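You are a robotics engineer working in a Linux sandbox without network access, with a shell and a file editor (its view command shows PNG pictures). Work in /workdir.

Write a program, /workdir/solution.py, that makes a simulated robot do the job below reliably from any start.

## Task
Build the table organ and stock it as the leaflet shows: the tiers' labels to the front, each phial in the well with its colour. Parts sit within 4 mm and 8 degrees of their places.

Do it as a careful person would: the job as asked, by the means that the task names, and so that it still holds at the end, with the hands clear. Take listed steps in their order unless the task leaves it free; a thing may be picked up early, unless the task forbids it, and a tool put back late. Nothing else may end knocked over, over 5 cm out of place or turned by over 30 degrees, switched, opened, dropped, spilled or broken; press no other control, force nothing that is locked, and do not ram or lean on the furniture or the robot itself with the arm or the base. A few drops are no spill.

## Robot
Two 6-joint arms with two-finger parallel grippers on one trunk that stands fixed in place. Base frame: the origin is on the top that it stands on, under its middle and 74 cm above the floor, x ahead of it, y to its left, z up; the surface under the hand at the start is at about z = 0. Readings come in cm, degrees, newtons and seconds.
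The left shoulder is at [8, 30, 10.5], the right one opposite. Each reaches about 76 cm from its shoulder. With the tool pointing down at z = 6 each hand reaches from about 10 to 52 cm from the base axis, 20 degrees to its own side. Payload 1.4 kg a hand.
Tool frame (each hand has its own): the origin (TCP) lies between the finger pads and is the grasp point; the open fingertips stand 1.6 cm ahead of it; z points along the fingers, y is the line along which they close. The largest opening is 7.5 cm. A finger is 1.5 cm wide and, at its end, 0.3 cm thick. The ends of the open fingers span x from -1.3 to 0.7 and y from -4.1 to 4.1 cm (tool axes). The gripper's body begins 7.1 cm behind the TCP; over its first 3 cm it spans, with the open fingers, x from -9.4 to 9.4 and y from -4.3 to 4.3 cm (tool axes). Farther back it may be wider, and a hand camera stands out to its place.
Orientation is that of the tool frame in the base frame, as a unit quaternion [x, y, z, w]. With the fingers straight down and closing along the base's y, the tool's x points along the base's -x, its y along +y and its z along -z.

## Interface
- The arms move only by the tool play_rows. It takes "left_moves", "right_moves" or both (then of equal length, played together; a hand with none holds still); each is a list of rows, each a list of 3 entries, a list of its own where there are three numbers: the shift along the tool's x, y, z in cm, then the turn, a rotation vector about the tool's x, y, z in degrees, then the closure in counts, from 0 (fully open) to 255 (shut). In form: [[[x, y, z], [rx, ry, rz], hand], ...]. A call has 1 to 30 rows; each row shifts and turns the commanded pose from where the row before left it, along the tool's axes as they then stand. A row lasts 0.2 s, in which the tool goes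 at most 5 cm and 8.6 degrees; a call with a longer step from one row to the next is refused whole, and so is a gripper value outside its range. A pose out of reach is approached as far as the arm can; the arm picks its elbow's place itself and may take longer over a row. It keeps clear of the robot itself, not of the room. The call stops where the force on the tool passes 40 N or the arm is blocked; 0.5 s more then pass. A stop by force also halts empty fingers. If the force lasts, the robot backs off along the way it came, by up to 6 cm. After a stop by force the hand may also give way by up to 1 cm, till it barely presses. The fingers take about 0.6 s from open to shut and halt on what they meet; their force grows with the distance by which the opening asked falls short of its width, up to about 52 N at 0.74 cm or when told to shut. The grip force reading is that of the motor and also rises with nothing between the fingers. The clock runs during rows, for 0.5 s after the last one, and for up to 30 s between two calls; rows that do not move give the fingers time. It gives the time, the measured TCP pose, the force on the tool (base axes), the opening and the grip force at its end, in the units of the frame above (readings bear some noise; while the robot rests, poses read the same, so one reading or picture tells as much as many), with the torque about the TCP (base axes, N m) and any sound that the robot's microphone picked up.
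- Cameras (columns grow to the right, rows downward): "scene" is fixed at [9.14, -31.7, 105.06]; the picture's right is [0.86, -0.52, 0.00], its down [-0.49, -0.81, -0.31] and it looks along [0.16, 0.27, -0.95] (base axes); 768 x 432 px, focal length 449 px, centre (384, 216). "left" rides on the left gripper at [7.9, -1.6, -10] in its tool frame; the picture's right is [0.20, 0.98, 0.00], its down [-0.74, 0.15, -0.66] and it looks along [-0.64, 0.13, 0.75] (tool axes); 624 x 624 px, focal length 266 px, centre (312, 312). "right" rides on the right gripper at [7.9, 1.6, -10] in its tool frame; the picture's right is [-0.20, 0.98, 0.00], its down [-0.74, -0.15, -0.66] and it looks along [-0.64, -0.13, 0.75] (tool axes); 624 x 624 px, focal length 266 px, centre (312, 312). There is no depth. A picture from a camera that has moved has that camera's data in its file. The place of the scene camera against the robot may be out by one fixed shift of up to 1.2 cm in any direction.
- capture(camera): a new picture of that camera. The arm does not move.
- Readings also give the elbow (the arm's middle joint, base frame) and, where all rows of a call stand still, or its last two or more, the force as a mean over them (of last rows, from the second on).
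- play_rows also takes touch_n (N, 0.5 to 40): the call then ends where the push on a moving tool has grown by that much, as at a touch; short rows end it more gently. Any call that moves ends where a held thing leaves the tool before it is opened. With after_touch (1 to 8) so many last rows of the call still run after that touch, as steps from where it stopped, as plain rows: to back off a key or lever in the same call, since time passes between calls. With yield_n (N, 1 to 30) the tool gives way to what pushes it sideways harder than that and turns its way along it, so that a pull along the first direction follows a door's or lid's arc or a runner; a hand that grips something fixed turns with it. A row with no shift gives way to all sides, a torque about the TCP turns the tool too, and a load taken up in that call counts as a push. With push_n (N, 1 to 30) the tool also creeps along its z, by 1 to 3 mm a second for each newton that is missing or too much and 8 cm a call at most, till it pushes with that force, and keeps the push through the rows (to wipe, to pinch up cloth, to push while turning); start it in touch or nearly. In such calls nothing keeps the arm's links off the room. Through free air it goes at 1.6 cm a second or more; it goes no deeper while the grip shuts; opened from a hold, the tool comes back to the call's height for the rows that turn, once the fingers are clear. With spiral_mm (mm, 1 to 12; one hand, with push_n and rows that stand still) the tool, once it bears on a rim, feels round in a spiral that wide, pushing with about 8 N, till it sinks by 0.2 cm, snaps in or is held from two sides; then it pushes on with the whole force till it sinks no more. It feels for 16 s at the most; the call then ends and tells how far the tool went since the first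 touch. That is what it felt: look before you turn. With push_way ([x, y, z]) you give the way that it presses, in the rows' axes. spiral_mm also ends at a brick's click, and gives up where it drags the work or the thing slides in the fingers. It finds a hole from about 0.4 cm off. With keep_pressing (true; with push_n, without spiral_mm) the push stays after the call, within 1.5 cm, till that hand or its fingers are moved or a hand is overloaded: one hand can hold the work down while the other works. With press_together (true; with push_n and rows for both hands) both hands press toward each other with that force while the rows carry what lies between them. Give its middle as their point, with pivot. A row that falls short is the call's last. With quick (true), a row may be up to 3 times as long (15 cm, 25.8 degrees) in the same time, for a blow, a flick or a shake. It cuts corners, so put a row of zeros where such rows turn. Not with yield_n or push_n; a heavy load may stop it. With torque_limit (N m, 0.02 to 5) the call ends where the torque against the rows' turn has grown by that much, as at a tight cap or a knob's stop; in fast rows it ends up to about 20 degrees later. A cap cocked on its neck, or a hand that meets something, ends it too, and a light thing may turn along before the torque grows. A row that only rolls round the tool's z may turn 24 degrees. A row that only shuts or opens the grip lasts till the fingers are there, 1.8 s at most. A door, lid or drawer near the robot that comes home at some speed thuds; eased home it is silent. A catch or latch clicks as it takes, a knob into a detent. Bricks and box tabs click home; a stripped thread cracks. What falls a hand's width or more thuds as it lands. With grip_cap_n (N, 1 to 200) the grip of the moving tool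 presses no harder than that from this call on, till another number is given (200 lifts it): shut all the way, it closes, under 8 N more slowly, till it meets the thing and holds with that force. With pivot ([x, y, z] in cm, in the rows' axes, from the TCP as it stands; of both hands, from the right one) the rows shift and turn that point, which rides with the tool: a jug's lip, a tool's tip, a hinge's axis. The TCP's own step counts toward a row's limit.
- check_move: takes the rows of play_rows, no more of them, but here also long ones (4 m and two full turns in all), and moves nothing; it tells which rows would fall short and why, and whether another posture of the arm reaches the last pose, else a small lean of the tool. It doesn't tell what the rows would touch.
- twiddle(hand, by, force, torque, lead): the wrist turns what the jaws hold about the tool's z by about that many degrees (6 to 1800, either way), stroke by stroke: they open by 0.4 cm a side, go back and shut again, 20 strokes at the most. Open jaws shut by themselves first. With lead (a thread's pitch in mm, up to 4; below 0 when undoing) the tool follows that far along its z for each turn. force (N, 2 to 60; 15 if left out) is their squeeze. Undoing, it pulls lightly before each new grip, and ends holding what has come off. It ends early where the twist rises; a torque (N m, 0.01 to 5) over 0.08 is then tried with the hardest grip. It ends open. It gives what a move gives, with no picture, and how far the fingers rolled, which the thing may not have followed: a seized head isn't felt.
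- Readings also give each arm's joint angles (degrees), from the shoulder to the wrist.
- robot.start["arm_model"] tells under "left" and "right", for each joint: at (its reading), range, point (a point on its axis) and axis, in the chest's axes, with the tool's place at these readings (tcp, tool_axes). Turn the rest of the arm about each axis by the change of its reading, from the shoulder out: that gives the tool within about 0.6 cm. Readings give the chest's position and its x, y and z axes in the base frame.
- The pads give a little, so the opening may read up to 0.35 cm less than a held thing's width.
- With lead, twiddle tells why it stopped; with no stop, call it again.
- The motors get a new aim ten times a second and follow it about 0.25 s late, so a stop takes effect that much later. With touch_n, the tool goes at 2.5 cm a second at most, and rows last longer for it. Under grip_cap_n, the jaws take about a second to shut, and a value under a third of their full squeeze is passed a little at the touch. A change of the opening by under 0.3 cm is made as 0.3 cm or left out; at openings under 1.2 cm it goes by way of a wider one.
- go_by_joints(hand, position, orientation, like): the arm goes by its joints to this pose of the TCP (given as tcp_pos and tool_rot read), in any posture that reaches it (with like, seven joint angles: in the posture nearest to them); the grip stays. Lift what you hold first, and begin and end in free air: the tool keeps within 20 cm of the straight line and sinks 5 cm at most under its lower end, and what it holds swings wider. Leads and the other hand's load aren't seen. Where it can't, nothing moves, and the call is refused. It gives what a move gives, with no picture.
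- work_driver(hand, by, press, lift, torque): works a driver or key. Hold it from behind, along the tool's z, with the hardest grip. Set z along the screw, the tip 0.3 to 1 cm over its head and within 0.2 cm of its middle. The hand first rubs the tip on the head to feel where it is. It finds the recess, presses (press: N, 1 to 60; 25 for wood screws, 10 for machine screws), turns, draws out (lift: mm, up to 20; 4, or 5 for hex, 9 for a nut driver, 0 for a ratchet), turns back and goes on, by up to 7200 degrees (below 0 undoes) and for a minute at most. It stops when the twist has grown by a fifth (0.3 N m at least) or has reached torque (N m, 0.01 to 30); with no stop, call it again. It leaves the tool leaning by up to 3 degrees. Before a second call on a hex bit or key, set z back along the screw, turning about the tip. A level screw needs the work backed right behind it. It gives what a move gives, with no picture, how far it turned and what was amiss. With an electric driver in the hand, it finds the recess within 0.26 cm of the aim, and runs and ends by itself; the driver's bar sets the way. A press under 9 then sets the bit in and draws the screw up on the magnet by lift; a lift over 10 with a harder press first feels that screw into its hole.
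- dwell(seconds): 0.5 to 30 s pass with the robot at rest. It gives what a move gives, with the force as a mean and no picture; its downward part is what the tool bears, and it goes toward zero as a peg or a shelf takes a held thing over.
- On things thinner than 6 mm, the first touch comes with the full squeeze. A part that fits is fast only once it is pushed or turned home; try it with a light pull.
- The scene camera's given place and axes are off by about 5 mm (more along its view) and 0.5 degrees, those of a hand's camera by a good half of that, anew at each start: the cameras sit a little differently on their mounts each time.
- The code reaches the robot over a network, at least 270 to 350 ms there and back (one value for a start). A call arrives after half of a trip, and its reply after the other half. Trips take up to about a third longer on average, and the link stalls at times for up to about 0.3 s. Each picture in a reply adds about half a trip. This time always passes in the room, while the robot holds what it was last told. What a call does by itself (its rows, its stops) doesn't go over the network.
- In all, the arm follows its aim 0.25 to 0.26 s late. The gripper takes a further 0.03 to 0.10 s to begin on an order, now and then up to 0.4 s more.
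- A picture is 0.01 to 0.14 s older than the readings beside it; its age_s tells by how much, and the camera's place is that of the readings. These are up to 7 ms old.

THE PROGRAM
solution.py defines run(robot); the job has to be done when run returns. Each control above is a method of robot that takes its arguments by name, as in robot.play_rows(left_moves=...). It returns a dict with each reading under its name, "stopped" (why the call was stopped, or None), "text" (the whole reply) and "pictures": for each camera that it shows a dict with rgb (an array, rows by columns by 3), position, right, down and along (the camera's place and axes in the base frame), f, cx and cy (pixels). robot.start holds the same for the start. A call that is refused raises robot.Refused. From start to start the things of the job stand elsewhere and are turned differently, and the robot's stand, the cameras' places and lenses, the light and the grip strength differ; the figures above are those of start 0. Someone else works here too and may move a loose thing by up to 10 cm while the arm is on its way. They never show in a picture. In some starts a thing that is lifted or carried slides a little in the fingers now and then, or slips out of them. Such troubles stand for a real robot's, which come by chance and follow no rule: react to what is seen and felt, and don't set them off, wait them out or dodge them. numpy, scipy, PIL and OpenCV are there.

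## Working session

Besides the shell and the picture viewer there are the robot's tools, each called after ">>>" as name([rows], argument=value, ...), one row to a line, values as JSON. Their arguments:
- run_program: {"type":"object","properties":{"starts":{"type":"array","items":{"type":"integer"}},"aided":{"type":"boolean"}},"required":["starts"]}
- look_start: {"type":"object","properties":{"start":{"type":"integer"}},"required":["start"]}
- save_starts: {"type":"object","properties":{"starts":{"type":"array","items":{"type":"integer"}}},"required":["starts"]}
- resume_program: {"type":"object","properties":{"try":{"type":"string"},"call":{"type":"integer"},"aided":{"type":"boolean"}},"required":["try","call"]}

Start 0 reads:
t: 0.0
left_tcp_pos: [39.83, 29.79, 12.9]
left_tool_rot: [-0.001, 1.0, -0.002, 0.001]
left_ft_force: [-0.5, -0.2, 0.3]
left_torque: [0.01, 0.04, 0.03]
left_gripper_width: 7.5
left_grip_force: 0.1
left_joint angles: [0.2, 24.8, 0.0, 73.2, 81.8, 89.8, 0.3]
left_elbow: [19.1, 29.91, 34.5]
right_tcp_pos: [39.87, -29.79, 13.09]
right_tool_rot: [0.001, 1.0, 0.002, 0.002]
right_ft_force: [-0.2, 0.6, 0.0]
right_torque: [-0.02, 0.02, -0.04]
right_gripper_width: 7.5
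right_grip_force: 0.0
right_joint angles: [0.2, 24.9, 0.0, 72.8, 82.2, 89.8, 0.3]
right_elbow: [19.09, -30.01, 34.39]
chest position: [-0.01, -0.01, 10.49]
chest axes: [[1.0, 0.0, 0.0], [0.0, 1.0, 0.0], [0.0, 0.0, 1.0]]
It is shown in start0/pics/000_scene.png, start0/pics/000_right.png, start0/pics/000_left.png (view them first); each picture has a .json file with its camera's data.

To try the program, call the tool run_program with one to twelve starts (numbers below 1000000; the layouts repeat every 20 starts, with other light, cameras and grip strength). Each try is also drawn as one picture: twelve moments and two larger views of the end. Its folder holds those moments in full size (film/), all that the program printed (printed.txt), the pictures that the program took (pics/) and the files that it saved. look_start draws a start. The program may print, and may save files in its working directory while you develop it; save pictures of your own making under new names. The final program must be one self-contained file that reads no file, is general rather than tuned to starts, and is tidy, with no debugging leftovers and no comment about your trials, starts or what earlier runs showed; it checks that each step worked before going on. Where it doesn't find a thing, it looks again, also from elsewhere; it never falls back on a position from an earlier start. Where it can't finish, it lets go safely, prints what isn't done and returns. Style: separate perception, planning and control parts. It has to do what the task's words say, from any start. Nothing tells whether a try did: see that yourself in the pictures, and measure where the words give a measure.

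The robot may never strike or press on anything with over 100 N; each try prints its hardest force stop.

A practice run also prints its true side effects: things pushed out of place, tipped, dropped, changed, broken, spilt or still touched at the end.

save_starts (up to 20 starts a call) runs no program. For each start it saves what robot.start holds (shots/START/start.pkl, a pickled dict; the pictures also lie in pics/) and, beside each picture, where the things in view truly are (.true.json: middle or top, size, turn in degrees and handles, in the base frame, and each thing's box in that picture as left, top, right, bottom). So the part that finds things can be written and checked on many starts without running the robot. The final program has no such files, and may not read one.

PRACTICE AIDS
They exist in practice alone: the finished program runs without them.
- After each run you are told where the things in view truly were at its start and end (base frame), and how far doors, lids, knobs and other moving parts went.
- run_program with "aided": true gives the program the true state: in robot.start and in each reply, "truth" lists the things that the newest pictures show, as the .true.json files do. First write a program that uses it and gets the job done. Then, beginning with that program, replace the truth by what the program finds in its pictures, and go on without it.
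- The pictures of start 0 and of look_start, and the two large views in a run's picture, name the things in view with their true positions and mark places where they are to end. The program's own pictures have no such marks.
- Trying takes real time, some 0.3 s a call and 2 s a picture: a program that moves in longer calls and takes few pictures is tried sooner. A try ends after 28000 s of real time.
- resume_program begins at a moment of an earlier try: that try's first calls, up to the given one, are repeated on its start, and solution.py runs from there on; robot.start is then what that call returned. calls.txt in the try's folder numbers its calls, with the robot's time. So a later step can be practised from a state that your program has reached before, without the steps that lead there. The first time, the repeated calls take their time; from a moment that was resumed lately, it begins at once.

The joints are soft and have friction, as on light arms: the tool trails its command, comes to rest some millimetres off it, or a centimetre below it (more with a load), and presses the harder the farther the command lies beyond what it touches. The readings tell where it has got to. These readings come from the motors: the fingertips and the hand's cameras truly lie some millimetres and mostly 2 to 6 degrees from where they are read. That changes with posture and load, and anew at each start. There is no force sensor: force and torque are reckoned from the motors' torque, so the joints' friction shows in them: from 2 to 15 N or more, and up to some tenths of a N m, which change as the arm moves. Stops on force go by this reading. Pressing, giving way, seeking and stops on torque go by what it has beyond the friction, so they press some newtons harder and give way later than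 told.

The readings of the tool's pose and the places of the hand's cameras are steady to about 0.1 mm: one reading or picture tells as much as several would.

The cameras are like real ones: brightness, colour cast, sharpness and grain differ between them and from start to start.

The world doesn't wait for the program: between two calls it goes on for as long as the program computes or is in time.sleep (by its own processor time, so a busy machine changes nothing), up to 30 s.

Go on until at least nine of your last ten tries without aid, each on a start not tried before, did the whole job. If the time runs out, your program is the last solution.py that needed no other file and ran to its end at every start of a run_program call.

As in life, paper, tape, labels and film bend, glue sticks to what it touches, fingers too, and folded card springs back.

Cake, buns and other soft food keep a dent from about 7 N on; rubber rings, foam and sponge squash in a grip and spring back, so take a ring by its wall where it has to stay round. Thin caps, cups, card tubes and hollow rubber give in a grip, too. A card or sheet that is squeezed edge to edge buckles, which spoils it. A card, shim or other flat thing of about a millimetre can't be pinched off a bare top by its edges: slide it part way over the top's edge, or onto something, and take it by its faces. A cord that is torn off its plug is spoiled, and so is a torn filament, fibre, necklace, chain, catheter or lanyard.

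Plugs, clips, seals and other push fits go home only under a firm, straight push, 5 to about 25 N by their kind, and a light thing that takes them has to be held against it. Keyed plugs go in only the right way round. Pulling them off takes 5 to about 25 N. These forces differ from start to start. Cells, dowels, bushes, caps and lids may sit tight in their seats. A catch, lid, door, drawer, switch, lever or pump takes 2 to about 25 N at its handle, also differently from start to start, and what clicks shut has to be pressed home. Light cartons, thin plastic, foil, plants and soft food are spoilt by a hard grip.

```bash
cd /workdir; ls -laR . | head -50; cat start0/pics/*.json; nproc; free -g; python3 -c "import cv2, scipy, numpy; print(cv2.__version__, scipy.__version__, numpy.__version__)"
```

```text
.:
total 16
drwxr-xr-x  4 agent agent 4096 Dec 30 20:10 .
drwxr-xr-x 22 root  root  4096 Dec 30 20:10 ..
drwxr-xr-x  2 agent agent 4096 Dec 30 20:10 pics
drwxr-xr-x  3 agent agent 4096 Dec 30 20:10 start0

./pics:
total 8
drwxr-xr-x 2 agent agent 4096 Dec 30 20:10 .
drwxr-xr-x 4 agent agent 4096 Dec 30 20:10 ..

./start0:
total 12
drwxr-xr-x 3 agent agent 4096 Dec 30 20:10 .
drwxr-xr-x 4 agent agent 4096 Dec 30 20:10 ..
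drwxr-xr-x 2 agent agent 4096 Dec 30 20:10 pics

./start0/pics:
total 1608
drwxr-xr-x 2 agent agent   4096 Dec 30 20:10 .
drwxr-xr-x 3 agent agent   4096 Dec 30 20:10 ..
-rw-r--r-- 1 agent agent    194 Jan  1  1970 000_left.json
-rw-r--r-- 1 agent agent 595717 Jan  1  1970 000_left.png
-rw-r--r-- 1 agent agent    197 Jan  1  1970 000_right.json
-rw-r--r-- 1 agent agent 574362 Jan  1  1970 000_right.png
-rw-r--r-- 1 agent agent    195 Jan  1  1970 000_scene.json
-rw-r--r-- 1 agent agent 448048 Jan  1  1970 000_scene.png
{"position": [32.03, 28.21, 22.9], "right": [-0.204, 0.9789, -0.0049], "down": [0.7377, 0.1569, 0.6567], "along": [0.6436, 0.1303, -0.7541], "f": 266.4, "cx": 312.0, "cy": 312.0, "age_s": 0.125}{"position": [31.98, -28.14, 22.97], "right": [0.2056, 0.9786, 0.0028], "down": [0.7369, -0.1567, 0.6577], "along": [0.6441, -0.1331, -0.7533], "f": 266.4, "cx": 312.0, "cy": 312.0, "age_s": 0.112}{"position": [9.14, -31.7, 105.06], "right": [0.8555, -0.5177, 0.0], "down": [-0.4916, -0.8123, -0.3137], "along": [0.1624, 0.2684, -0.9495], "f": 449.3, "cx": 384.0, "cy": 216.0, "age_s": 0.118}2
               total        used        free      shared  buff/cache   available
Mem:               3           0           3           0           0           3
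Swap:              0           0           0
4.12.0 1.16.1 2.3.5
```

View /workdir/start0/pics/000_scene.png

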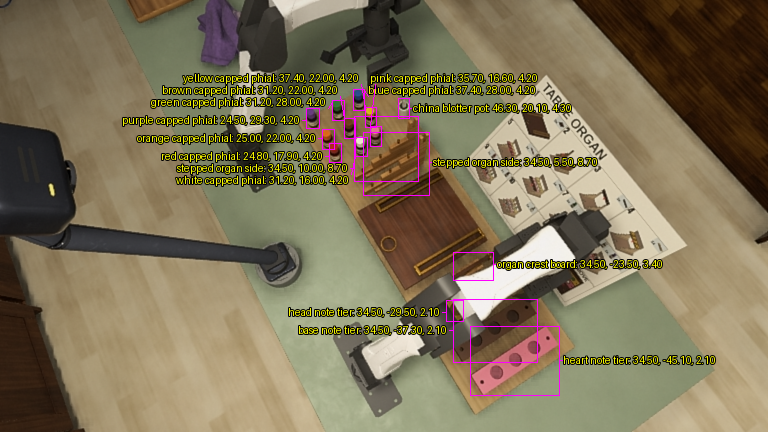

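View /workdir/start0/pics/000_right.png

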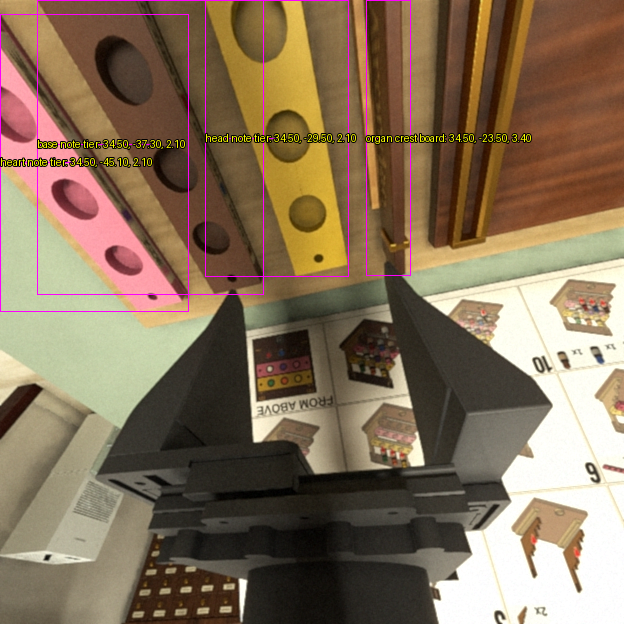

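View /workdir/start0/pics/000_left.png

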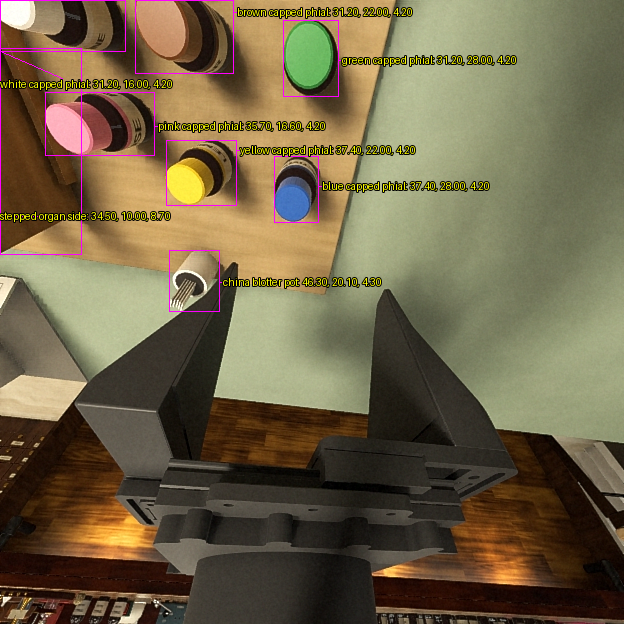

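>>> save_starts(starts=[0,1,2,3,4,5,6,7,8,9,10,11,12,13,14,15,16,17,18,19])

```text
shots/0: start.pkl, pics/000_scene.true.json, pics/000_right.true.json, pics/000_left.true.json
shots/1: start.pkl, pics/000_scene.true.json, pics/000_right.true.json, pics/000_left.true.json
shots/2: start.pkl, pics/000_scene.true.json, pics/000_right.true.json, pics/000_left.true.json
shots/3: start.pkl, pics/000_scene.true.json, pics/000_right.true.json, pics/000_left.true.json
shots/4: start.pkl, pics/000_scene.true.json, pics/000_right.true.json, pics/000_left.true.json
shots/5: start.pkl, pics/000_scene.true.json, pics/000_right.true.json, pics/000_left.true.json
shots/6: start.pkl, pics/000_scene.true.json, pics/000_right.true.json, pics/000_left.true.json
shots/7: start.pkl, pics/000_scene.true.json, pics/000_right.true.json, pics/000_left.true.json
shots/8: start.pkl, pics/000_scene.true.json, pics/000_right.true.json, pics/000_left.true.json
shots/9: start.pkl, pics/000_scene.true.json, pics/000_right.true.json, pics/000_left.true.json
shots/10: start.pkl, pics/000_scene.true.json, pics/000_right.true.json, pics/000_left.true.json
shots/11: start.pkl, pics/000_scene.true.json, pics/000_right.true.json, pics/000_left.true.json
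shots/12: start.pkl, pics/000_scene.true.json, pics/000_right.true.json, pics/000_left.true.json
shots/13: start.pkl, pics/000_scene.true.json, pics/000_right.true.json, pics/000_left.true.json
shots/14: start.pkl, pics/000_scene.true.json, pics/000_right.true.json, pics/000_left.true.json
shots/15: start.pkl, pics/000_scene.true.json, pics/000_right.true.json, pics/000_left.true.json
shots/16: start.pkl, pics/000_scene.true.json, pics/000_right.true.json, pics/000_left.true.json
shots/17: start.pkl, pics/000_scene.true.json, pics/000_right.true.json, pics/000_left.true.json
shots/18: start.pkl, pics/000_scene.true.json, pics/000_right.true.json, pics/000_left.true.json
shots/19: start.pkl, pics/000_scene.true.json, pics/000_right.true.json, pics/000_left.true.json
```

>>> look_start(start=1)

```text
t: 0.0
left_tcp_pos: [39.96, 29.78, 11.47]
left_tool_rot: [-0.001, 1.0, -0.001, 0.003]
left_ft_force: [0.5, -0.4, 0.0]
left_torque: [0.03, -0.02, 0.0]
left_gripper_width: 7.49
left_grip_force: 0.1
left_joint angles: [0.2, 24.7, 0.0, 76.8, 78.3, 89.9, 0.4]
left_elbow: [19.01, 29.88, 34.49]
right_tcp_pos: [39.97, -29.78, 13.02]
right_tool_rot: [0.001, 1.0, 0.002, 0.003]
right_ft_force: [0.0, -0.3, 1.1]
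right_torque: [-0.03, -0.03, 0.03]
right_gripper_width: 7.49
right_grip_force: 0.0
right_joint angles: [0.2, 25.0, 0.0, 72.8, 81.9, 89.8, 0.3]
right_elbow: [19.1, -29.91, 34.39]
chest position: [-0.01, -0.01, 10.5]
chest axes: [[1.0, 0.0, 0.0], [0.0, 1.0, 0.0], [0.0, 0.0, 1.0]]
pictures: runs/002_start1/pics/000_scene.png, runs/002_start1/pics/000_right.png, runs/002_start1/pics/000_left.png
```

```bash
cd /workdir; ls shots/0 shots/0/pics; cat shots/0/pics/000_scene.true.json; echo; cat shots/0/pics/000_right.true.json; python3 -c "
import pickle
d=pickle.load(open('shots/0/start.pkl','rb'))
for k,v in d.items():
    if k!='pictures': print(k,':',v)
print({k:{kk:(vv if kk!='rgb' else vv.shape) for kk,vv in v.items()} for k,v in d['pictures'].items()})
"
```

```text
shots/0:
pics
start.pkl

shots/0/pics:
000_left.json
000_left.png
000_left.true.json
000_right.json
000_right.png
000_right.true.json
000_scene.json
000_scene.png
000_scene.true.json
{"time_s": 0.0, "things": [{"name": "stepped organ side", "centre": [34.5, 5.5, 8.7], "size": [1.0, 17.0, 15.0], "yaw": -90.0, "tilt": 0, "foot_top_z": [1.2, 16.2], "box": [363, 132, 429, 195]}, {"name": "stepped organ side", "centre": [34.5, 10.0, 8.7], "size": [1.0, 17.0, 15.0], "yaw": -90.0, "tilt": 0, "foot_top_z": [1.2, 16.2], "box": [354, 116, 418, 181]}, {"name": "organ crest board", "centre": [34.5, -23.5, 3.4], "size": [20.8, 1.4, 4.4], "yaw": 0.0, "tilt": 0, "foot_top_z": [1.2, 5.6], "box": [453, 252, 493, 280]}, {"name": "base note tier", "centre": [34.5, -37.3, 2.1], "size": [20.0, 4.6, 1.7], "yaw": -180.0, "tilt": 0, "foot_top_z": [1.2, 2.9], "box": [453, 299, 537, 362]}, {"name": "brown capped phial", "centre": [31.2, 22.0, 4.2], "size": [2.7, 2.7, 6.0], "yaw": -90.0, "tilt": 0, "foot_top_z": [1.2, 7.2], "box": [344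, 118, 355, 138]}, {"name": "blue capped phial", "centre": [37.4, 28.0, 4.2], "size": [2.7, 2.7, 6.0], "yaw": -90.0, "tilt": 0, "foot_top_z": [1.2, 7.2], "box": [353, 89, 364, 110]}, {"name": "red capped phial", "centre": [24.8, 17.9, 4.2], "size": [2.7, 2.7, 6.0], "yaw": -90.0, "tilt": 0, "foot_top_z": [1.2, 7.2], "box": [329, 143, 341, 162]}, {"name": "heart note tier", "centre": [34.5, -45.1, 2.1], "size": [20.0, 4.6, 1.7], "yaw": -180.0, "tilt": 0, "foot_top_z": [1.2, 2.9], "box": [470, 326, 559, 395]}, {"name": "pink capped phial", "centre": [35.7, 16.6, 4.2], "size": [2.7, 2.7, 6.0], "yaw": -45.0, "tilt": 0, "foot_top_z": [1.2, 7.2], "box": [370, 126, 381, 146]}, {"name": "purple capped phial", "centre": [24.5, 29.3, 4.2], "size": [2.7, 2.7, 6.0], "yaw": 31.0, "tilt": 0, "foot_top_z": [1.2, 7.2], "box": [306, 108, 319, 128]}, {"name": "white capped phial", "centre": [31.2, 16.0, 4.2], "size": [2.7, 2.7, 6.0], "yaw": -90.0, "tilt": 0, "foot_top_z": [1.2, 7.2], "box": [355, 137, 367, 156]}, {"name": "head note tier", "centre": [34.5, -29.5, 2.1], "size": [20.0, 4.6, 1.7], "yaw": -180.0, "tilt": 0, "foot_top_z": [1.2, 2.9], "box": [446, 300, 463, 321]}, {"name": "yellow capped phial", "centre": [37.4, 22.0, 4.2], "size": [2.7, 2.7, 6.0], "yaw": -90.0, "tilt": 0, "foot_top_z": [1.2, 7.2], "box": [365, 107, 376, 127]}, {"name": "orange capped phial", "centre": [25.0, 22.0, 4.2], "size": [2.7, 2.7, 6.0], "yaw": -90.0, "tilt": 0, "foot_top_z": [1.2, 7.2], "box": [322, 129, 334, 149]}, {"name": "green capped phial", "centre": [31.2, 28.0, 4.2], "size": [2.7, 2.7, 6.0], "yaw": -90.0, "tilt": 0, "foot_top_z": [1.2, 7.2], "box": [332, 100, 344, 120]}, {"name": "china blotter pot", "centre": [46.3, 20.1, 4.3], "size": [2.8, 2.8, 6.1], "yaw": 162.0, "tilt": 0, "foot_top_z": [1.2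, 7.3], "box": [398, 98, 409, 118]}]}
{"time_s": 0.0, "things": [{"name": "stepped organ side", "centre": [34.5, 5.5, 8.7], "size": [1.0, 17.0, 15.0], "yaw": -90.0, "tilt": 0, "foot_top_z": [1.2, 16.2]}, {"name": "stepped organ side", "centre": [34.5, 10.0, 8.7], "size": [1.0, 17.0, 15.0], "yaw": -90.0, "tilt": 0, "foot_top_z": [1.2, 16.2]}, {"name": "organ crest board", "centre": [34.5, -23.5, 3.4], "size": [20.8, 1.4, 4.4], "yaw": 0.0, "tilt": 0, "foot_top_z": [1.2, 5.6], "box": [366, 0, 410, 275]}, {"name": "base note tier", "centre": [34.5, -37.3, 2.1], "size": [20.0, 4.6, 1.7], "yaw": -180.0, "tilt": 0, "foot_top_z": [1.2, 2.9], "box": [37, 0, 263, 294]}, {"name": "brown capped phial", "centre": [31.2, 22.0, 4.2], "size": [2.7, 2.7, 6.0], "yaw": -90.0, "tilt": 0, "foot_top_z": [1.2, 7.2]}, {"name": "blue capped phial", "centre": [37.4, 28.0, 4.2], "size": [2.7, 2.7, 6.0], "yaw": -90.0, "tilt": 0, "foot_top_z": [1.2, 7.2]}, {"name": "red capped phial", "centre": [24.8, 17.9, 4.2], "size": [2.7, 2.7, 6.0], "yaw": -90.0, "tilt": 0, "foot_top_z": [1.2, 7.2]}, {"name": "heart note tier", "centre": [34.5, -45.1, 2.1], "size": [20.0, 4.6, 1.7], "yaw": -180.0, "tilt": 0, "foot_top_z": [1.2, 2.9], "box": [0, 14, 188, 311]}, {"name": "pink capped phial", "centre": [35.7, 16.6, 4.2], "size": [2.7, 2.7, 6.0], "yaw": -45.0, "tilt": 0, "foot_top_z": [1.2, 7.2]}, {"name": "purple capped phial", "centre": [24.5, 29.3, 4.2], "size": [2.7, 2.7, 6.0], "yaw": 31.0, "tilt": 0, "foot_top_z": [1.2, 7.2]}, {"name": "white capped phial", "centre": [31.2, 16.0, 4.2], "size": [2.7, 2.7, 6.0], "yaw": -90.0, "tilt": 0, "foot_top_z": [1.2, 7.2]}, {"name": "head note tier", "centre": [34.5, -29.5, 2.1], "size": [20.0, 4.6, 1.7], "yaw": -180.0, "tilt": 0, "foot_top_z": [1.2, 2.9], "box": [205, 0,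 348, 276]}, {"name": "yellow capped phial", "centre": [37.4, 22.0, 4.2], "size": [2.7, 2.7, 6.0], "yaw": -90.0, "tilt": 0, "foot_top_z": [1.2, 7.2]}, {"name": "orange capped phial", "centre": [25.0, 22.0, 4.2], "size": [2.7, 2.7, 6.0], "yaw": -90.0, "tilt": 0, "foot_top_z": [1.2, 7.2]}, {"name": "green capped phial", "centre": [31.2, 28.0, 4.2], "size": [2.7, 2.7, 6.0], "yaw": -90.0, "tilt": 0, "foot_top_z": [1.2, 7.2]}, {"name": "china blotter pot", "centre": [46.3, 20.1, 4.3], "size": [2.8, 2.8, 6.1], "yaw": 162.0, "tilt": 0, "foot_top_z": [1.2, 7.3]}]}stopped : None
text : t: 0.0
left_tcp_pos: [39.83, 29.79, 12.9]
left_tool_rot: [-0.001, 1.0, -0.002, 0.001]
left_ft_force: [-0.5, -0.2, 0.3]
left_torque: [0.01, 0.04, 0.03]
left_gripper_width: 7.5
left_grip_force: 0.1
left_joint angles: [0.2, 24.8, 0.0, 73.2, 81.8, 89.8, 0.3]
left_elbow: [19.1, 29.91, 34.5]
right_tcp_pos: [39.87, -29.79, 13.09]
right_tool_rot: [0.001, 1.0, 0.002, 0.002]
right_ft_force: [-0.2, 0.6, 0.0]
right_torque: [-0.02, 0.02, -0.04]
right_gripper_width: 7.5
right_grip_force: 0.0
right_joint angles: [0.2, 24.9, 0.0, 72.8, 82.2, 89.8, 0.3]
right_elbow: [19.09, -30.01, 34.39]
chest position: [-0.01, -0.01, 10.49]
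chest axes: [[1.0, 0.0, 0.0], [0.0, 1.0, 0.0], [0.0, 0.0, 1.0]]
t : 0.0
left_tcp_pos : [39.83, 29.79, 12.9]
left_tool_rot : [-0.001, 1.0, -0.002, 0.001]
left_ft_force : [-0.5, -0.2, 0.3]
left_torque : [0.01, 0.04, 0.03]
left_gripper_width : 7.5
left_grip_force : 0.1
left_joint angles : [0.2, 24.8, 0.0, 73.2, 81.8, 89.8, 0.3]
left_elbow : [19.1, 29.91, 34.5]
right_tcp_pos : [39.87, -29.79, 13.09]
right_tool_rot : [0.001, 1.0, 0.002, 0.002]
right_ft_force : [-0.2, 0.6, 0.0]
right_torque : [-0.02, 0.02, -0.04]
right_gripper_width : 7.5
right_grip_force : 0.0
right_joint angles : [0.2, 24.9, 0.0, 72.8, 82.2, 89.8, 0.3]
right_elbow : [19.09, -30.01, 34.39]
chest position : [-0.01, -0.01, 10.49]
chest axes : [[1.0, 0.0, 0.0], [0.0, 1.0, 0.0], [0.0, 0.0, 1.0]]
arm_model : {'left': {'at': [0.24, 24.85, 0.0, 73.25, 81.8, 89.84, 0.33], 'range': [[-148.0, 173.0], [-88.0, 118.0], [0.0, 0.0], [2.0, 175.0], [-88.0, 88.0], [2.0, 178.0], [-118.0, 118.0]], 'point': [[6.0, 30.0, -4.09], [8.0, 29.99, 0.0], [8.0, 29.99, 0.0], [19.09, 29.94, 23.96], [44.19, 29.84, 26.45], [48.16, 29.83, 19.06], [44.21, 29.83, 15.52]], 'axis': [[0.0, 0.0, -1.0], [0.0041, 1.0, 0.0], [0.0, 0.0, 0.0], [0.0041, 1.0, 0.0], [0.0041, 1.0, 0.0], [1.0, -0.0041, 0.0018], [-0.0018, 0.0028, 1.0]], 'slides': [False, False, False, False, False, False, False], 'tcp': [39.84, 29.79, 2.41], 'tool_axes': [[-1.0, -0.0017, -0.0018], [-0.0017, 1.0, -0.0028], [0.0018, -0.0028, -1.0]]}, 'right': {'at': [0.19, 24.91, 0.0, 72.76, 82.17, 89.76, 0.29], 'range': [[-148.0, 173.0], [-88.0, 118.0], [0.0, 0.0], [2.0, 175.0], [-88.0, 88.0], [2.0, 178.0], [-118.0, 118.0]], 'point': [[6.0, -30.0, -4.09], [8.0, -29.99, 0.0], [8.0, -29.99, 0.0], [19.12, -29.95, 23.95], [44.2, -29.87, 26.63], [48.17, -29.86, 19.24], [44.23, -29.86, 15.7]], 'axis':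 [[0.0, 0.0, 1.0], [-0.0033, 1.0, 0.0], [0.0, 0.0, 0.0], [-0.0033, 1.0, 0.0], [-0.0033, 1.0, 0.0], [-1.0, -0.0033, -0.0029], [0.0028, 0.0042, -1.0]], 'slides': [False, False, False, False, False, False, False], 'tcp': [39.87, -29.8, 2.58], 'tool_axes': [[-1.0, 0.0017, -0.0028], [0.0017, 1.0, 0.0042], [0.0028, 0.0042, -1.0]]}}
{'scene': {'position': array([  9.14, -31.7 , 105.06]), 'right': array([ 0.8555, -0.5177,  0.    ]), 'down': array([-0.4916, -0.8123, -0.3137]), 'along': array([ 0.1624,  0.2684, -0.9495]), 'f': 449.3, 'cx': 384.0, 'cy': 216.0, 'age_s': 0.118, 'rgb': (432, 768, 3)}, 'right': {'position': array([ 31.98, -28.14,  22.97]), 'right': array([0.2056, 0.9786, 0.0028]), 'down': array([ 0.7369, -0.1567,  0.6577]), 'along': array([ 0.6441, -0.1331, -0.7533]), 'f': 266.4, 'cx': 312.0, 'cy': 312.0, 'age_s': 0.112, 'rgb': (624, 624, 3)}, 'left': {'position': array([32.03, 28.21, 22.9 ]), 'right': array([-0.204 ,  0.9789, -0.0049]), 'down': array([0.7377, 0.1569, 0.6567]), 'along': array([ 0.6436,  0.1303, -0.7541]), 'f': 266.4, 'cx': 312.0, 'cy': 312.0, 'age_s': 0.125, 'rgb': (624, 624, 3)}}
```

View /workdir/runs/002_start1/pics/000_scene.png

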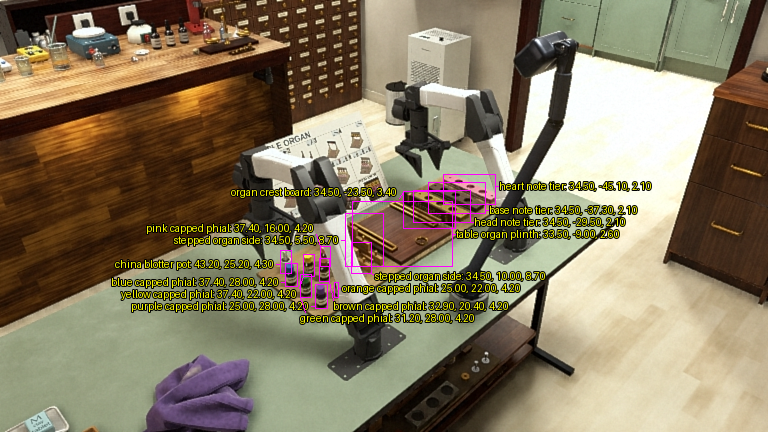

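```bash
cd /workdir; cat > tab.py <<'E'
import json,pickle,glob,numpy as np
for s in range(20):
    T={}
    for c in ['scene','left','right']:
        for t in json.load(open(f'shots/{s}/pics/000_{c}.true.json'))['things']:
            T[(t['name'],tuple(t['centre']))]=t
    d=pickle.load(open(f'shots/{s}/start.pkl','rb'))
    p=d['pictures']
    print('---',s,'scene',p['scene']['position'],p['scene']['along'],p['scene']['f'],p['scene']['rgb'].shape,'hand f',p['left']['f'],p['right']['f'],d['left_tcp_pos'],d['right_tcp_pos'])
    for k,t in sorted(T.items()):
        print('   ',t['name'],t['centre'],t['size'],t['yaw'],t['tilt'],{a:b for a,b in t.items() if a not in('name','centre','size','yaw','tilt','box','foot_top_z')})
E
python3 tab.py | head -120
```

```text
--- 0 scene [  9.14 -31.7  105.06] [ 0.1624  0.2684 -0.9495] 449.3 (432, 768, 3) hand f 266.4 266.4 [39.83, 29.79, 12.9] [39.87, -29.79, 13.09]
    base note tier [34.5, -37.3, 2.1] [20.0, 4.6, 1.7] -180.0 0 {}
    blue capped phial [37.4, 28.0, 4.2] [2.7, 2.7, 6.0] -90.0 0 {}
    brown capped phial [31.2, 22.0, 4.2] [2.7, 2.7, 6.0] -90.0 0 {}
    china blotter pot [46.3, 20.1, 4.3] [2.8, 2.8, 6.1] 162.0 0 {}
    green capped phial [31.2, 28.0, 4.2] [2.7, 2.7, 6.0] -90.0 0 {}
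    head note tier [34.5, -29.5, 2.1] [20.0, 4.6, 1.7] -180.0 0 {}
    heart note tier [34.5, -45.1, 2.1] [20.0, 4.6, 1.7] -180.0 0 {}
    orange capped phial [25.0, 22.0, 4.2] [2.7, 2.7, 6.0] -90.0 0 {}
    organ crest board [34.5, -23.5, 3.4] [20.8, 1.4, 4.4] 0.0 0 {}
    pink capped phial [35.7, 16.6, 4.2] [2.7, 2.7, 6.0] -45.0 0 {}
    purple capped phial [24.5, 29.3, 4.2] [2.7, 2.7, 6.0] 31.0 0 {}
    red capped phial [24.8, 17.9, 4.2] [2.7, 2.7, 6.0] -90.0 0 {}
    stepped organ side [34.5, 5.5, 8.7] [1.0, 17.0, 15.0] -90.0 0 {}
    stepped organ side [34.5, 10.0, 8.7] [1.0, 17.0, 15.0] -90.0 0 {}
    white capped phial [31.2, 16.0, 4.2] [2.7, 2.7, 6.0] -90.0 0 {}
    yellow capped phial [37.4, 22.0, 4.2] [2.7, 2.7, 6.0] -90.0 0 {}
--- 1 scene [-67.73  98.88 101.65] [ 0.5984 -0.6011 -0.5297] 593.5 (432, 768, 3) hand f 266.4 266.4 [39.96, 29.78, 11.47] [39.97, -29.78, 13.02]
    base note tier [34.5, -37.3, 2.1] [20.0, 4.6, 1.7] -180.0 0 {}
    blue capped phial [37.4, 28.0, 4.2] [2.7, 2.7, 6.0] -90.0 0 {}
    brown capped phial [32.9, 20.4, 4.2] [2.7, 2.7, 6.0] 87.0 0 {}
    china blotter pot [43.2, 25.2, 4.3] [2.8, 2.8, 6.1] 11.0 0 {}
    green capped phial [31.2, 28.0, 4.2] [2.7, 2.7, 6.0] -90.0 0 {}
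    head note tier [34.5, -29.5, 2.1] [20.0, 4.6, 1.7] -180.0 0 {}
    heart note tier [34.5, -45.1, 2.1] [20.0, 4.6, 1.7] -180.0 0 {}
    orange capped phial [25.0, 22.0, 4.2] [2.7, 2.7, 6.0] -90.0 0 {}
    organ crest board [34.5, -23.5, 3.4] [20.8, 1.4, 4.4] 0.0 0 {}
    pink capped phial [37.4, 16.0, 4.2] [2.7, 2.7, 6.0] -90.0 0 {}
    purple capped phial [25.0, 28.0, 4.2] [2.7, 2.7, 6.0] -90.0 0 {}
    stepped organ side [34.5, 5.5, 8.7] [1.0, 17.0, 15.0] -90.0 0 {}
    stepped organ side [34.5, 10.0, 8.7] [1.0, 17.0, 15.0] -90.0 0 {}
    table organ plinth [33.5, -9.0, 2.6] [22.0, 23.0, 2.8] -90.0 0 {}
    white capped phial [31.2, 16.0, 4.2] [2.7, 2.7, 6.0] -90.0 0 {}
    yellow capped phial [37.4, 22.0, 4.2] [2.7, 2.7, 6.0] -90.0 0 {}
--- 2 scene [-26.53 141.93  57.23] [ 0.341  -0.9056 -0.2521] 593.5 (432, 768, 3) hand f 266.4 266.4 [39.98, 29.79, 11.59] [39.74, -29.83, 13.15]
    base note tier [34.5, -42.3, 2.1] [20.0, 4.6, 1.7] -180.0 0 {}
    blue capped phial [37.4, 23.0, 4.2] [2.7, 2.7, 6.0] -90.0 0 {}
    brown capped phial [31.2, 17.0, 4.2] [2.7, 2.7, 6.0] -90.0 0 {}
    china blotter pot [44.9, 11.4, 4.3] [2.8, 2.8, 6.1] -60.0 0 {}
    green capped phial [31.2, 23.0, 4.2] [2.7, 2.7, 6.0] -90.0 0 {}
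    head note tier [34.5, -34.5, 2.1] [20.0, 4.6, 1.7] -180.0 0 {}
    heart note tier [34.5, -50.1, 2.1] [20.0, 4.6, 1.7] -180.0 0 {}
    orange capped phial [25.0, 17.0, 4.2] [2.7, 2.7, 6.0] -90.0 0 {}
    organ crest board [48.5, -28.4, 2.2] [20.8, 1.4, 4.4] -90.0 0 {}
    pink capped phial [38.6, 9.3, 4.2] [2.7, 2.7, 6.0] -58.0 0 {}
    purple capped phial [25.0, 23.0, 4.2] [2.7, 2.7, 6.0] -90.0 0 {}
    red capped phial [25.0, 11.0, 4.2] [2.7, 2.7, 6.0] -90.0 0 {}
    stepped organ side [34.5, 0.5, 8.7] [1.0, 17.0, 15.0] -90.0 0 {}
    stepped organ side [34.5, 5.0, 8.7] [1.0, 17.0, 15.0] -90.0 0 {}
    white capped phial [31.2, 11.0, 4.2] [2.7, 2.7, 6.0] -90.0 0 {}
    yellow capped phial [37.4, 18.2, 4.2] [2.7, 2.7, 6.0] -134.0 0 {}
--- 3 scene [-33.29 142.46  55.69] [ 0.3642 -0.8997 -0.2408] 593.5 (432, 768, 3) hand f 266.4 266.4 [39.69, 29.77, 13.16] [39.86, -29.77, 13.08]
    base note tier [29.5, -42.3, 2.1] [20.0, 4.6, 1.7] -180.0 0 {}
    blue capped phial [32.4, 23.0, 4.2] [2.7, 2.7, 6.0] -90.0 0 {}
    brown capped phial [25.6, 16.1, 4.2] [2.7, 2.7, 6.0] 92.0 0 {}
    china blotter pot [40.7, 14.1, 4.3] [2.8, 2.8, 6.1] -58.0 0 {}
    green capped phial [26.2, 23.0, 4.2] [2.7, 2.7, 6.0] -90.0 0 {}
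    head note tier [29.5, -34.5, 2.1] [20.0, 4.6, 1.7] -180.0 0 {}
    heart note tier [29.5, -50.1, 2.1] [20.0, 4.6, 1.7] -180.0 0 {}
    orange capped phial [20.0, 17.0, 4.2] [2.7, 2.7, 6.0] -90.0 0 {}
    organ crest board [29.5, -28.5, 3.4] [20.8, 1.4, 4.4] 0.0 0 {}
    pink capped phial [33.0, 10.0, 4.2] [2.7, 2.7, 6.0] 4.0 0 {}
    purple capped phial [20.0, 23.0, 4.2] [2.7, 2.7, 6.0] -90.0 0 {}
    stepped organ side [29.5, 0.5, 8.7] [1.0, 17.0, 15.0] -90.0 0 {}
    stepped organ side [29.5, 5.0, 8.7] [1.0, 17.0, 15.0] -90.0 0 {}
    table organ plinth [28.5, -14.0, 2.6] [22.0, 23.0, 2.8] -90.0 0 {}
    white capped phial [26.5, 9.9, 4.2] [2.7, 2.7, 6.0] 38.0 0 {}
    yellow capped phial [32.9, 15.6, 4.2] [2.7, 2.7, 6.0] 12.0 0 {}
--- 4 scene [-54.2  235.63 116.23] [ 0.3015 -0.8784 -0.3709] 593.5 (432, 768, 3) hand f 266.4 266.4 [39.88, 29.77, 13.14] [39.79, -29.81, 13.09]
    base note tier [34.5, -37.3, 2.1] [20.0, 4.6, 1.7] -180.0 0 {}
    blue capped phial [37.2, 27.1, 4.2] [2.7, 2.7, 6.0] 77.0 0 {}
    brown capped phial [31.2, 22.0, 4.2] [2.7, 2.7, 6.0] -90.0 0 {}
    china blotter pot [43.1, 14.3, 4.3] [2.8, 2.8, 6.1] 160.0 0 {}
    green capped phial [31.2, 28.0, 4.2] [2.7, 2.7, 6.0] -90.0 0 {}
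    head note tier [34.5, -29.5, 2.1] [20.0, 4.6, 1.7] -180.0 0 {}
    heart note tier [34.5, -45.1, 2.1] [20.0, 4.6, 1.7] -180.0 0 {}
    orange capped phial [25.0, 22.0, 4.2] [2.7, 2.7, 6.0] -90.0 0 {}
    organ crest board [47.7, -18.3, 3.4] [20.8, 1.4, 4.4] -90.0 0 {}
    pink capped phial [35.9, 15.8, 4.2] [2.7, 2.7, 6.0] 79.0 0 {}
    purple capped phial [25.0, 28.0, 4.2] [2.7, 2.7, 6.0] -90.0 0 {}
    red capped phial [25.0, 16.0, 4.2] [2.7, 2.7, 6.0] -90.0 0 {}
    stepped organ side [34.5, 5.5, 8.7] [1.0, 17.0, 15.0] -90.0 0 {}
    stepped organ side [34.5, 10.0, 8.7] [1.0, 17.0, 15.0] -90.0 0 {}
    white capped phial [29.9, 14.4, 4.2] [2.7, 2.7, 6.0] -120.0 0 {}
    yellow capped phial [37.4, 22.0, 4.2] [2.7, 2.7, 6.0] -90.0 0 {}
--- 5 scene [-27.56  30.32  88.92] [ 0.5102 -0.3284 -0.7949] 588.1 (432, 768, 3) hand f 266.4 266.4 [39.8, 29.79, 13.14] [39.86, -29.8, 13.07]
    base note tier [29.5, -42.3, 2.1] [20.0, 4.6, 1.7] -180.0 0 {}
    blue capped phial [32.4, 23.0, 4.2] [2.7, 2.7, 6.0] -90.0 0 {}
    brown capped phial [26.2, 17.0, 4.2] [2.7, 2.7, 6.0] -90.0 0 {}
    china blotter pot [42.4, 19.2, 4.3] [2.8, 2.8, 6.1] 52.0 0 {}
    green capped phial [27.5, 22.7, 4.2] [2.7, 2.7, 6.0] 147.0 0 {}
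    head note tier [29.5, -34.5, 2.1] [20.0, 4.6, 1.7] -180.0 0 {}
    heart note tier [33.8, -50.3, 2.1] [20.0, 4.6, 1.7] 13.0 0 {}
    orange capped phial [20.0, 17.0, 4.2] [2.7, 2.7, 6.0] -90.0 0 {}
    organ crest board [29.5, -28.5, 3.4] [20.8, 1.4, 4.4] 0.0 0 {}
    pink capped phial [32.4, 11.0, 4.2] [2.7, 2.7, 6.0] -90.0 0 {}
    purple capped phial [20.0, 23.0, 4.2] [2.7, 2.7, 6.0] -90.0 0 {}
    red capped phial [20.0, 11.0, 4.2] [2.7, 2.7, 6.0] -90.0 0 {}
    stepped organ side [29.5, 0.5, 8.7] [1.0, 17.0, 15.0] -90.0 0 {}
    stepped organ side [29.5, 5.0, 8.7] [1.0, 17.0, 15.0] -90.0 0 {}
    white capped phial [26.2, 11.0, 4.2] [2.7, 2.7, 6.0] -90.0 0 {}
    yellow capped phial [32.4, 17.0, 4.2] [2.7, 2.7, 6.0] -90.0 0 {}
--- 6 scene [-63.65 177.69  76.84] [ 0.4312 -0.8551 -0.288 ] 593.5 (432, 768, 3) hand f 266.4 266.4 [39.85, 29.8, 13.12] [39.97, -29.78, 13.06]
    base note tier [34.5, -37.3, 2.1] [20.0, 4.6, 1.7] -180.0 0 {}
    blue capped phial [37.4, 28.0, 4.2] [2.7, 2.7, 6.0] -90.0 0 {}
    brown capped phial [31.2, 22.0, 4.2] [2.7, 2.7, 6.0] -90.0 0 {}
    china blotter pot [42.3, 21.7, 4.3] [2.8, 2.8, 6.1] 83.0 0 {}
    green capped phial [31.2, 28.0, 4.2] [2.7, 2.7, 6.0] -90.0 0 {}
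    head note tier [34.5, -29.5, 2.1] [20.0, 4.6, 1.7] -180.0 0 {}
    heart note tier [34.5, -45.1, 2.1] [20.0, 4.6, 1.7] -180.0 0 {}
    orange capped phial [25.0, 22.0, 4.2] [2.7, 2.7, 6.0] -90.0 0 {}
    organ crest board [34.5, -23.5, 3.4] [20.8, 1.4, 4.4] 0.0 0 {}
    pink capped phial [37.4, 16.0, 4.2] [2.7, 2.7, 6.0] -90.0 0 {}
    purple capped phial [25.0, 28.0, 4.2] [2.7, 2.7, 6.0] -90.0 0 {}
    red capped phial [25.0, 16.0, 4.2] [2.7, 2.7, 6.0] -90.0 0 {}
    stepped organ side [34.5, 5.5, 8.7] [1.0, 17.0, 15.0] -90.0 0 {}
    stepped organ side [34.5, 10.0, 8.7] [1.0, 17.0, 15.0] -90.0 0 {}
    white capped phial [31.2, 16.0, 4.2] [2.7, 2.7, 6.0] -90.0 0 {}
    yellow capped phial [37.4, 22.0, 4.2] [2.7, 2.7, 6.0] -90.0 0 {}
--- 7 scene [-38.12  96.51 133.03] [ 0.3862 -0.5853 -0.7129] 593.5 (432, 768, 3) hand f 266.4 266.4 [39.78, 29.78, 13.08] [39.98, -29.81, 13.03]Traceback (most recent call last):
  File "/workdir/tab.py", line 11, in <module>
    print('   ',t['name'],t['centre'],t['size'],t['yaw'],t['tilt'],{a:b for a,b in t.items() if a not in('name','centre','size','yaw','tilt','box','foot_top_z')})
    ~~~~~^^^^^^^^^^^^^^^^^^^^^^^^^^^^^^^^^^^^^^^^^^^^^^^^^^^^^^^^^^^^^^^^^^^^^^^^^^^^^^^^^^^^^^^^^^^^^^^^^^^^^^^^^^^^^^^^^^^^^^^^^^^^^^^^^^^^^^^^^^^^^^^^^^^^^^^^^
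BrokenPipeError: [Errno 32] Broken pipe
```

```bash
cd /workdir; mkdir -p v; python3 -c "
import pickle,numpy as np,cv2
for g in range(2):
  ims=[pickle.load(open(f'shots/{s}/start.pkl','rb'))['pictures']['scene']['rgb'] for s in range(g*10,g*10+10)]
  ims=[cv2.resize(i,(640,360),interpolation=cv2.INTER_AREA) for i in ims]+[np.zeros((360,640,3),np.uint8)]*2
  m=np.vstack([np.hstack(ims[i*3:i*3+3]) for i in range(4)])
  cv2.imwrite(f'v/scenes{g}.png',m[:,:,::-1])
"
```

```text
(no output)
```

```bash
cd /workdir; cat > tab.py <<'E'
import json,pickle,glob,numpy as np,sys
for s in map(int,sys.argv[1:]):
    T={}
    for c in ['scene','left','right']:
        for t in json.load(open(f'shots/{s}/pics/000_{c}.true.json'))['things']:
            T[(t['name'],tuple(t['centre']))]=t
    d=pickle.load(open(f'shots/{s}/start.pkl','rb'))
    p=d['pictures']
    print('---',s,'scene',p['scene']['position'],p['scene']['f'], d['left_tcp_pos'][2],d['right_tcp_pos'][2])
    o=[];ph=[]
    for k,t in sorted(T.items()):
        c=t['centre']
        if 'phial' in t['name']: ph.append(f"{t['name'][:3]} {c[0]},{c[1]}"+(f",{c[2]}" if c[2]!=4.2 else ''))
        else: o.append(f"{t['name'].replace('stepped organ ','').replace('organ ','').replace(' note tier','').replace('china blotter ','').replace(' board','')} {c[0]},{c[1]},{c[2]} y{t['yaw']:.0f}"+(f" T{t['tilt']}" if t['tilt'] else ''))
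    print(' | '.join(o)); print(' | '.join(ph))
E
python3 tab.py 7 8 9 10 11 12 13 14 15 16 17 18 19
```

```text
--- 7 scene [-38.12  96.51 133.03] 593.5 13.08 13.03
base 34.5,-32.3,2.1 y-180 | pot 43.6,20.8,4.3 y9 | head 34.5,-24.5,2.1 y-180 | heart 33.5,-41.0,2.1 y-171 | crest 34.5,-18.5,3.4 y0 | side 34.5,10.5,8.7 y-90 | side 34.5,15.0,8.7 y-90
blu 37.4,33.0 | bro 31.2,27.0 | gre 31.2,33.0 | ora 25.0,27.0 | pin 37.4,21.0 | pur 25.0,33.0 | red 26.5,21.9 | whi 31.2,21.0 | yel 36.1,25.4
--- 8 scene [-132.55  204.44   88.06] 593.5 13.21 13.07
base 34.5,-37.3,2.1 y-180 | pot 53.3,19.3,1.4 y-91 T90 | head 34.5,-29.5,2.1 y-180 | heart 38.1,-47.8,2.1 y6 | crest 34.5,-23.5,3.4 y0 | side 34.5,5.5,8.7 y-90 | side 34.5,10.0,8.7 y-90 | table plinth 33.5,-9.0,2.6 y-90
blu 37.1,29.2 | bro 31.2,22.0 | gre 31.2,28.0 | ora 25.0,22.0 | pin 37.4,16.0 | pur 25.0,28.0 | whi 31.2,16.0 | yel 37.4,22.0
--- 9 scene [-66.16 105.24  98.2 ] 593.5 13.54 13.09
base 34.5,-37.3,2.1 y-180 | pot 46.4,21.1,4.3 y-180 | head 34.5,-29.5,2.1 y-180 | heart 34.5,-45.1,2.1 y-180 | crest 34.5,-23.5,3.4 y0 | side 34.5,5.5,8.7 y-90 | side 34.5,10.0,8.7 y-90 | table plinth 33.5,-9.0,2.6 y-90
blu 37.4,28.0 | bro 31.2,22.0 | gre 30.2,29.3 | ora 25.9,22.6 | pin 37.4,16.0 | pur 25.0,28.0 | whi 31.2,16.0 | yel 37.4,22.0
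--- 10 scene [-33.95 -69.13 111.47] 593.5 12.19 12.97
base 34.5,-37.3,2.1 y-180 | pot 42.7,17.3,4.3 y-169 | head 34.5,-29.5,2.1 y-180 | heart 34.5,-45.1,2.1 y-180 | crest 34.5,-23.5,3.4 y0 | side 34.5,5.5,8.7 y-90 | side 34.5,10.0,8.7 y-90
blu 37.4,28.0 | bro 31.2,22.0 | gre 32.7,28.2 | ora 25.0,22.0 | pin 35.9,16.0 | pur 25.0,28.0 | red 25.7,17.3 | whi 31.2,16.0 | yel 37.4,22.0
--- 11 scene [-24.73 143.24  55.41] 593.5 11.16 13.06
base 34.5,-37.3,2.1 y-180 | pot 53.4,16.5,1.4 y-89 T90 | head 34.5,-29.5,2.1 y-180 | heart 38.8,-47.9,2.1 y179 | crest 47.3,-3.8,3.4 y89 | side 34.5,5.5,8.7 y-90 | side 34.5,10.0,8.7 y-90
blu 37.4,28.0 | bro 30.9,20.9 | gre 31.2,28.0 | ora 23.8,22.7 | pin 37.4,16.0 | pur 25.0,28.0 | red 25.0,16.0 | whi 32.3,14.8 | yel 37.4,22.0
--- 12 scene [-86.63 222.28 117.26] 593.5 13.52 13.08
base 34.5,-37.3,2.1 y-180 | pot 43.2,19.7,4.3 y7 | head 34.5,-29.5,2.1 y-180 | heart 34.5,-45.1,2.1 y-180 | crest 34.5,-23.5,3.4 y0 | side 34.5,5.5,8.7 y-90 | side 34.5,10.0,8.7 y-90
blu 37.4,28.0 | bro 31.2,22.0 | gre 31.2,28.0 | ora 25.0,22.0 | pin 37.4,16.0 | pur 25.0,28.0 | red 25.0,16.0 | whi 30.3,17.6 | yel 36.7,22.9
--- 13 scene [ -43.04 -114.2   126.27] 593.5 13.1 13.09
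base 34.5,-37.3,2.1 y-180 | pot 45.0,17.5,4.3 y153 | head 34.5,-29.5,2.1 y-180 | heart 34.5,-45.1,2.1 y-180 | crest 34.5,-23.5,3.4 y0 | side 34.5,5.5,8.7 y-90 | side 34.5,10.0,8.7 y-90
blu 37.4,28.0 | bro 31.2,22.0 | gre 31.2,28.0 | ora 24.4,23.1 | pin 37.4,16.0 | pur 25.0,28.0 | red 25.0,16.0 | whi 31.2,16.0 | yel 37.4,22.0
--- 14 scene [ -82.25 -129.11   81.44] 593.5 13.19 13.09
base 34.5,-42.3,2.1 y-180 | pot 47.1,17.8,4.3 y158 | head 34.5,-34.5,2.1 y-180 | heart 39.3,-51.6,2.1 y13 | crest 34.5,-28.5,3.4 y0 | side 34.5,0.5,8.7 y-90 | side 34.5,5.0,8.7 y-90
blu 37.4,23.0 | bro 31.2,17.0 | gre 31.2,23.0 | ora 25.0,17.0 | pin 37.4,11.0 | pur 24.6,21.1 | red 25.0,11.0 | whi 31.2,11.0 | yel 37.4,17.0
--- 15 scene [-30.56 141.77  51.35] 593.5 13.16 13.1
base 34.5,-37.3,2.1 y-180 | pot 51.7,22.8,1.4 y81 T90 | head 34.5,-29.5,2.1 y-180 | heart 34.5,-45.1,2.1 y-180 | crest 34.5,-23.5,3.4 y0 | side 34.5,5.5,8.7 y-90 | side 34.5,10.0,8.7 y-90
blu 37.8,29.0 | bro 31.2,22.0 | gre 31.2,28.0 | ora 26.0,23.7 | pin 37.4,16.0 | pur 26.7,28.9 | red 26.0,15.1 | whi 31.2,16.0 | yel 37.4,22.0
--- 16 scene [-37.64  92.21  47.26] 593.5 13.49 13.09
base 34.5,-37.3,2.1 y-180 | pot 52.3,17.4,1.4 y-90 T90 | head 34.5,-29.5,2.1 y-180 | heart 34.5,-45.1,2.1 y-180 | crest 34.5,-23.5,3.4 y0 | side 34.5,5.5,8.7 y-90 | side 34.5,10.0,8.7 y-90
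blu 37.4,28.0 | bro 31.2,22.0 | gre 31.2,28.0 | ora 25.0,22.0 | pin 37.4,16.0 | pur 26.2,26.7 | red 26.4,16.9 | whi 31.2,16.0 | yel 37.4,22.0
--- 17 scene [-31.25 -54.41 116.23] 593.5 13.12 13.09
base 34.5,-27.3,2.1 y-180 | pot 42.0,35.0,4.3 y-134 | head 34.5,-19.5,2.1 y-180 | heart 34.5,-35.1,2.1 y-180 | crest 34.5,-13.5,3.4 y0 | side 34.5,15.5,8.7 y-90 | side 34.5,20.0,8.7 y-90
blu 38.8,40.0 | bro 31.2,32.0 | gre 31.2,38.0 | ora 26.6,32.1 | pin 39.4,25.4 | pur 25.0,38.0 | red 25.0,26.0 | whi 31.2,26.0 | yel 37.4,32.0
--- 18 scene [-69.05 241.26  86.11] 593.5 13.37 13.1
base 34.5,-37.3,2.1 y-180 | pot 47.0,22.0,4.3 y-23 | head 34.5,-29.5,2.1 y-180 | heart 34.5,-45.1,2.1 y-180 | crest 34.5,-23.5,3.4 y0 | side 34.5,5.5,8.7 y-90 | side 34.5,10.0,8.7 y-90
blu 37.4,28.0 | bro 31.2,22.0 | gre 31.2,28.0 | ora 23.5,22.6 | pin 37.4,16.0 | pur 24.9,28.9 | red 25.0,16.0 | whi 31.2,16.0 | yel 37.4,22.0
--- 19 scene [-41.71 139.36  43.69] 593.5 13.4 13.03
base 29.5,-42.3,2.1 y-180 | pot 47.3,19.1,1.4 y-92 T90 | head 29.5,-34.5,2.1 y-180 | heart 29.5,-50.1,2.1 y-180 | crest 29.5,-28.5,3.4 y0 | side 29.5,0.5,8.7 y-90 | side 29.5,5.0,8.7 y-90 | table plinth 28.5,-14.0,2.6 y-90
blu 32.4,23.0 | bro 26.2,17.0 | gre 27.5,22.2 | ora 20.0,17.0 | pin 32.4,11.0 | pur 20.0,23.0 | whi 27.5,10.2 | yel 30.7,16.7
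```

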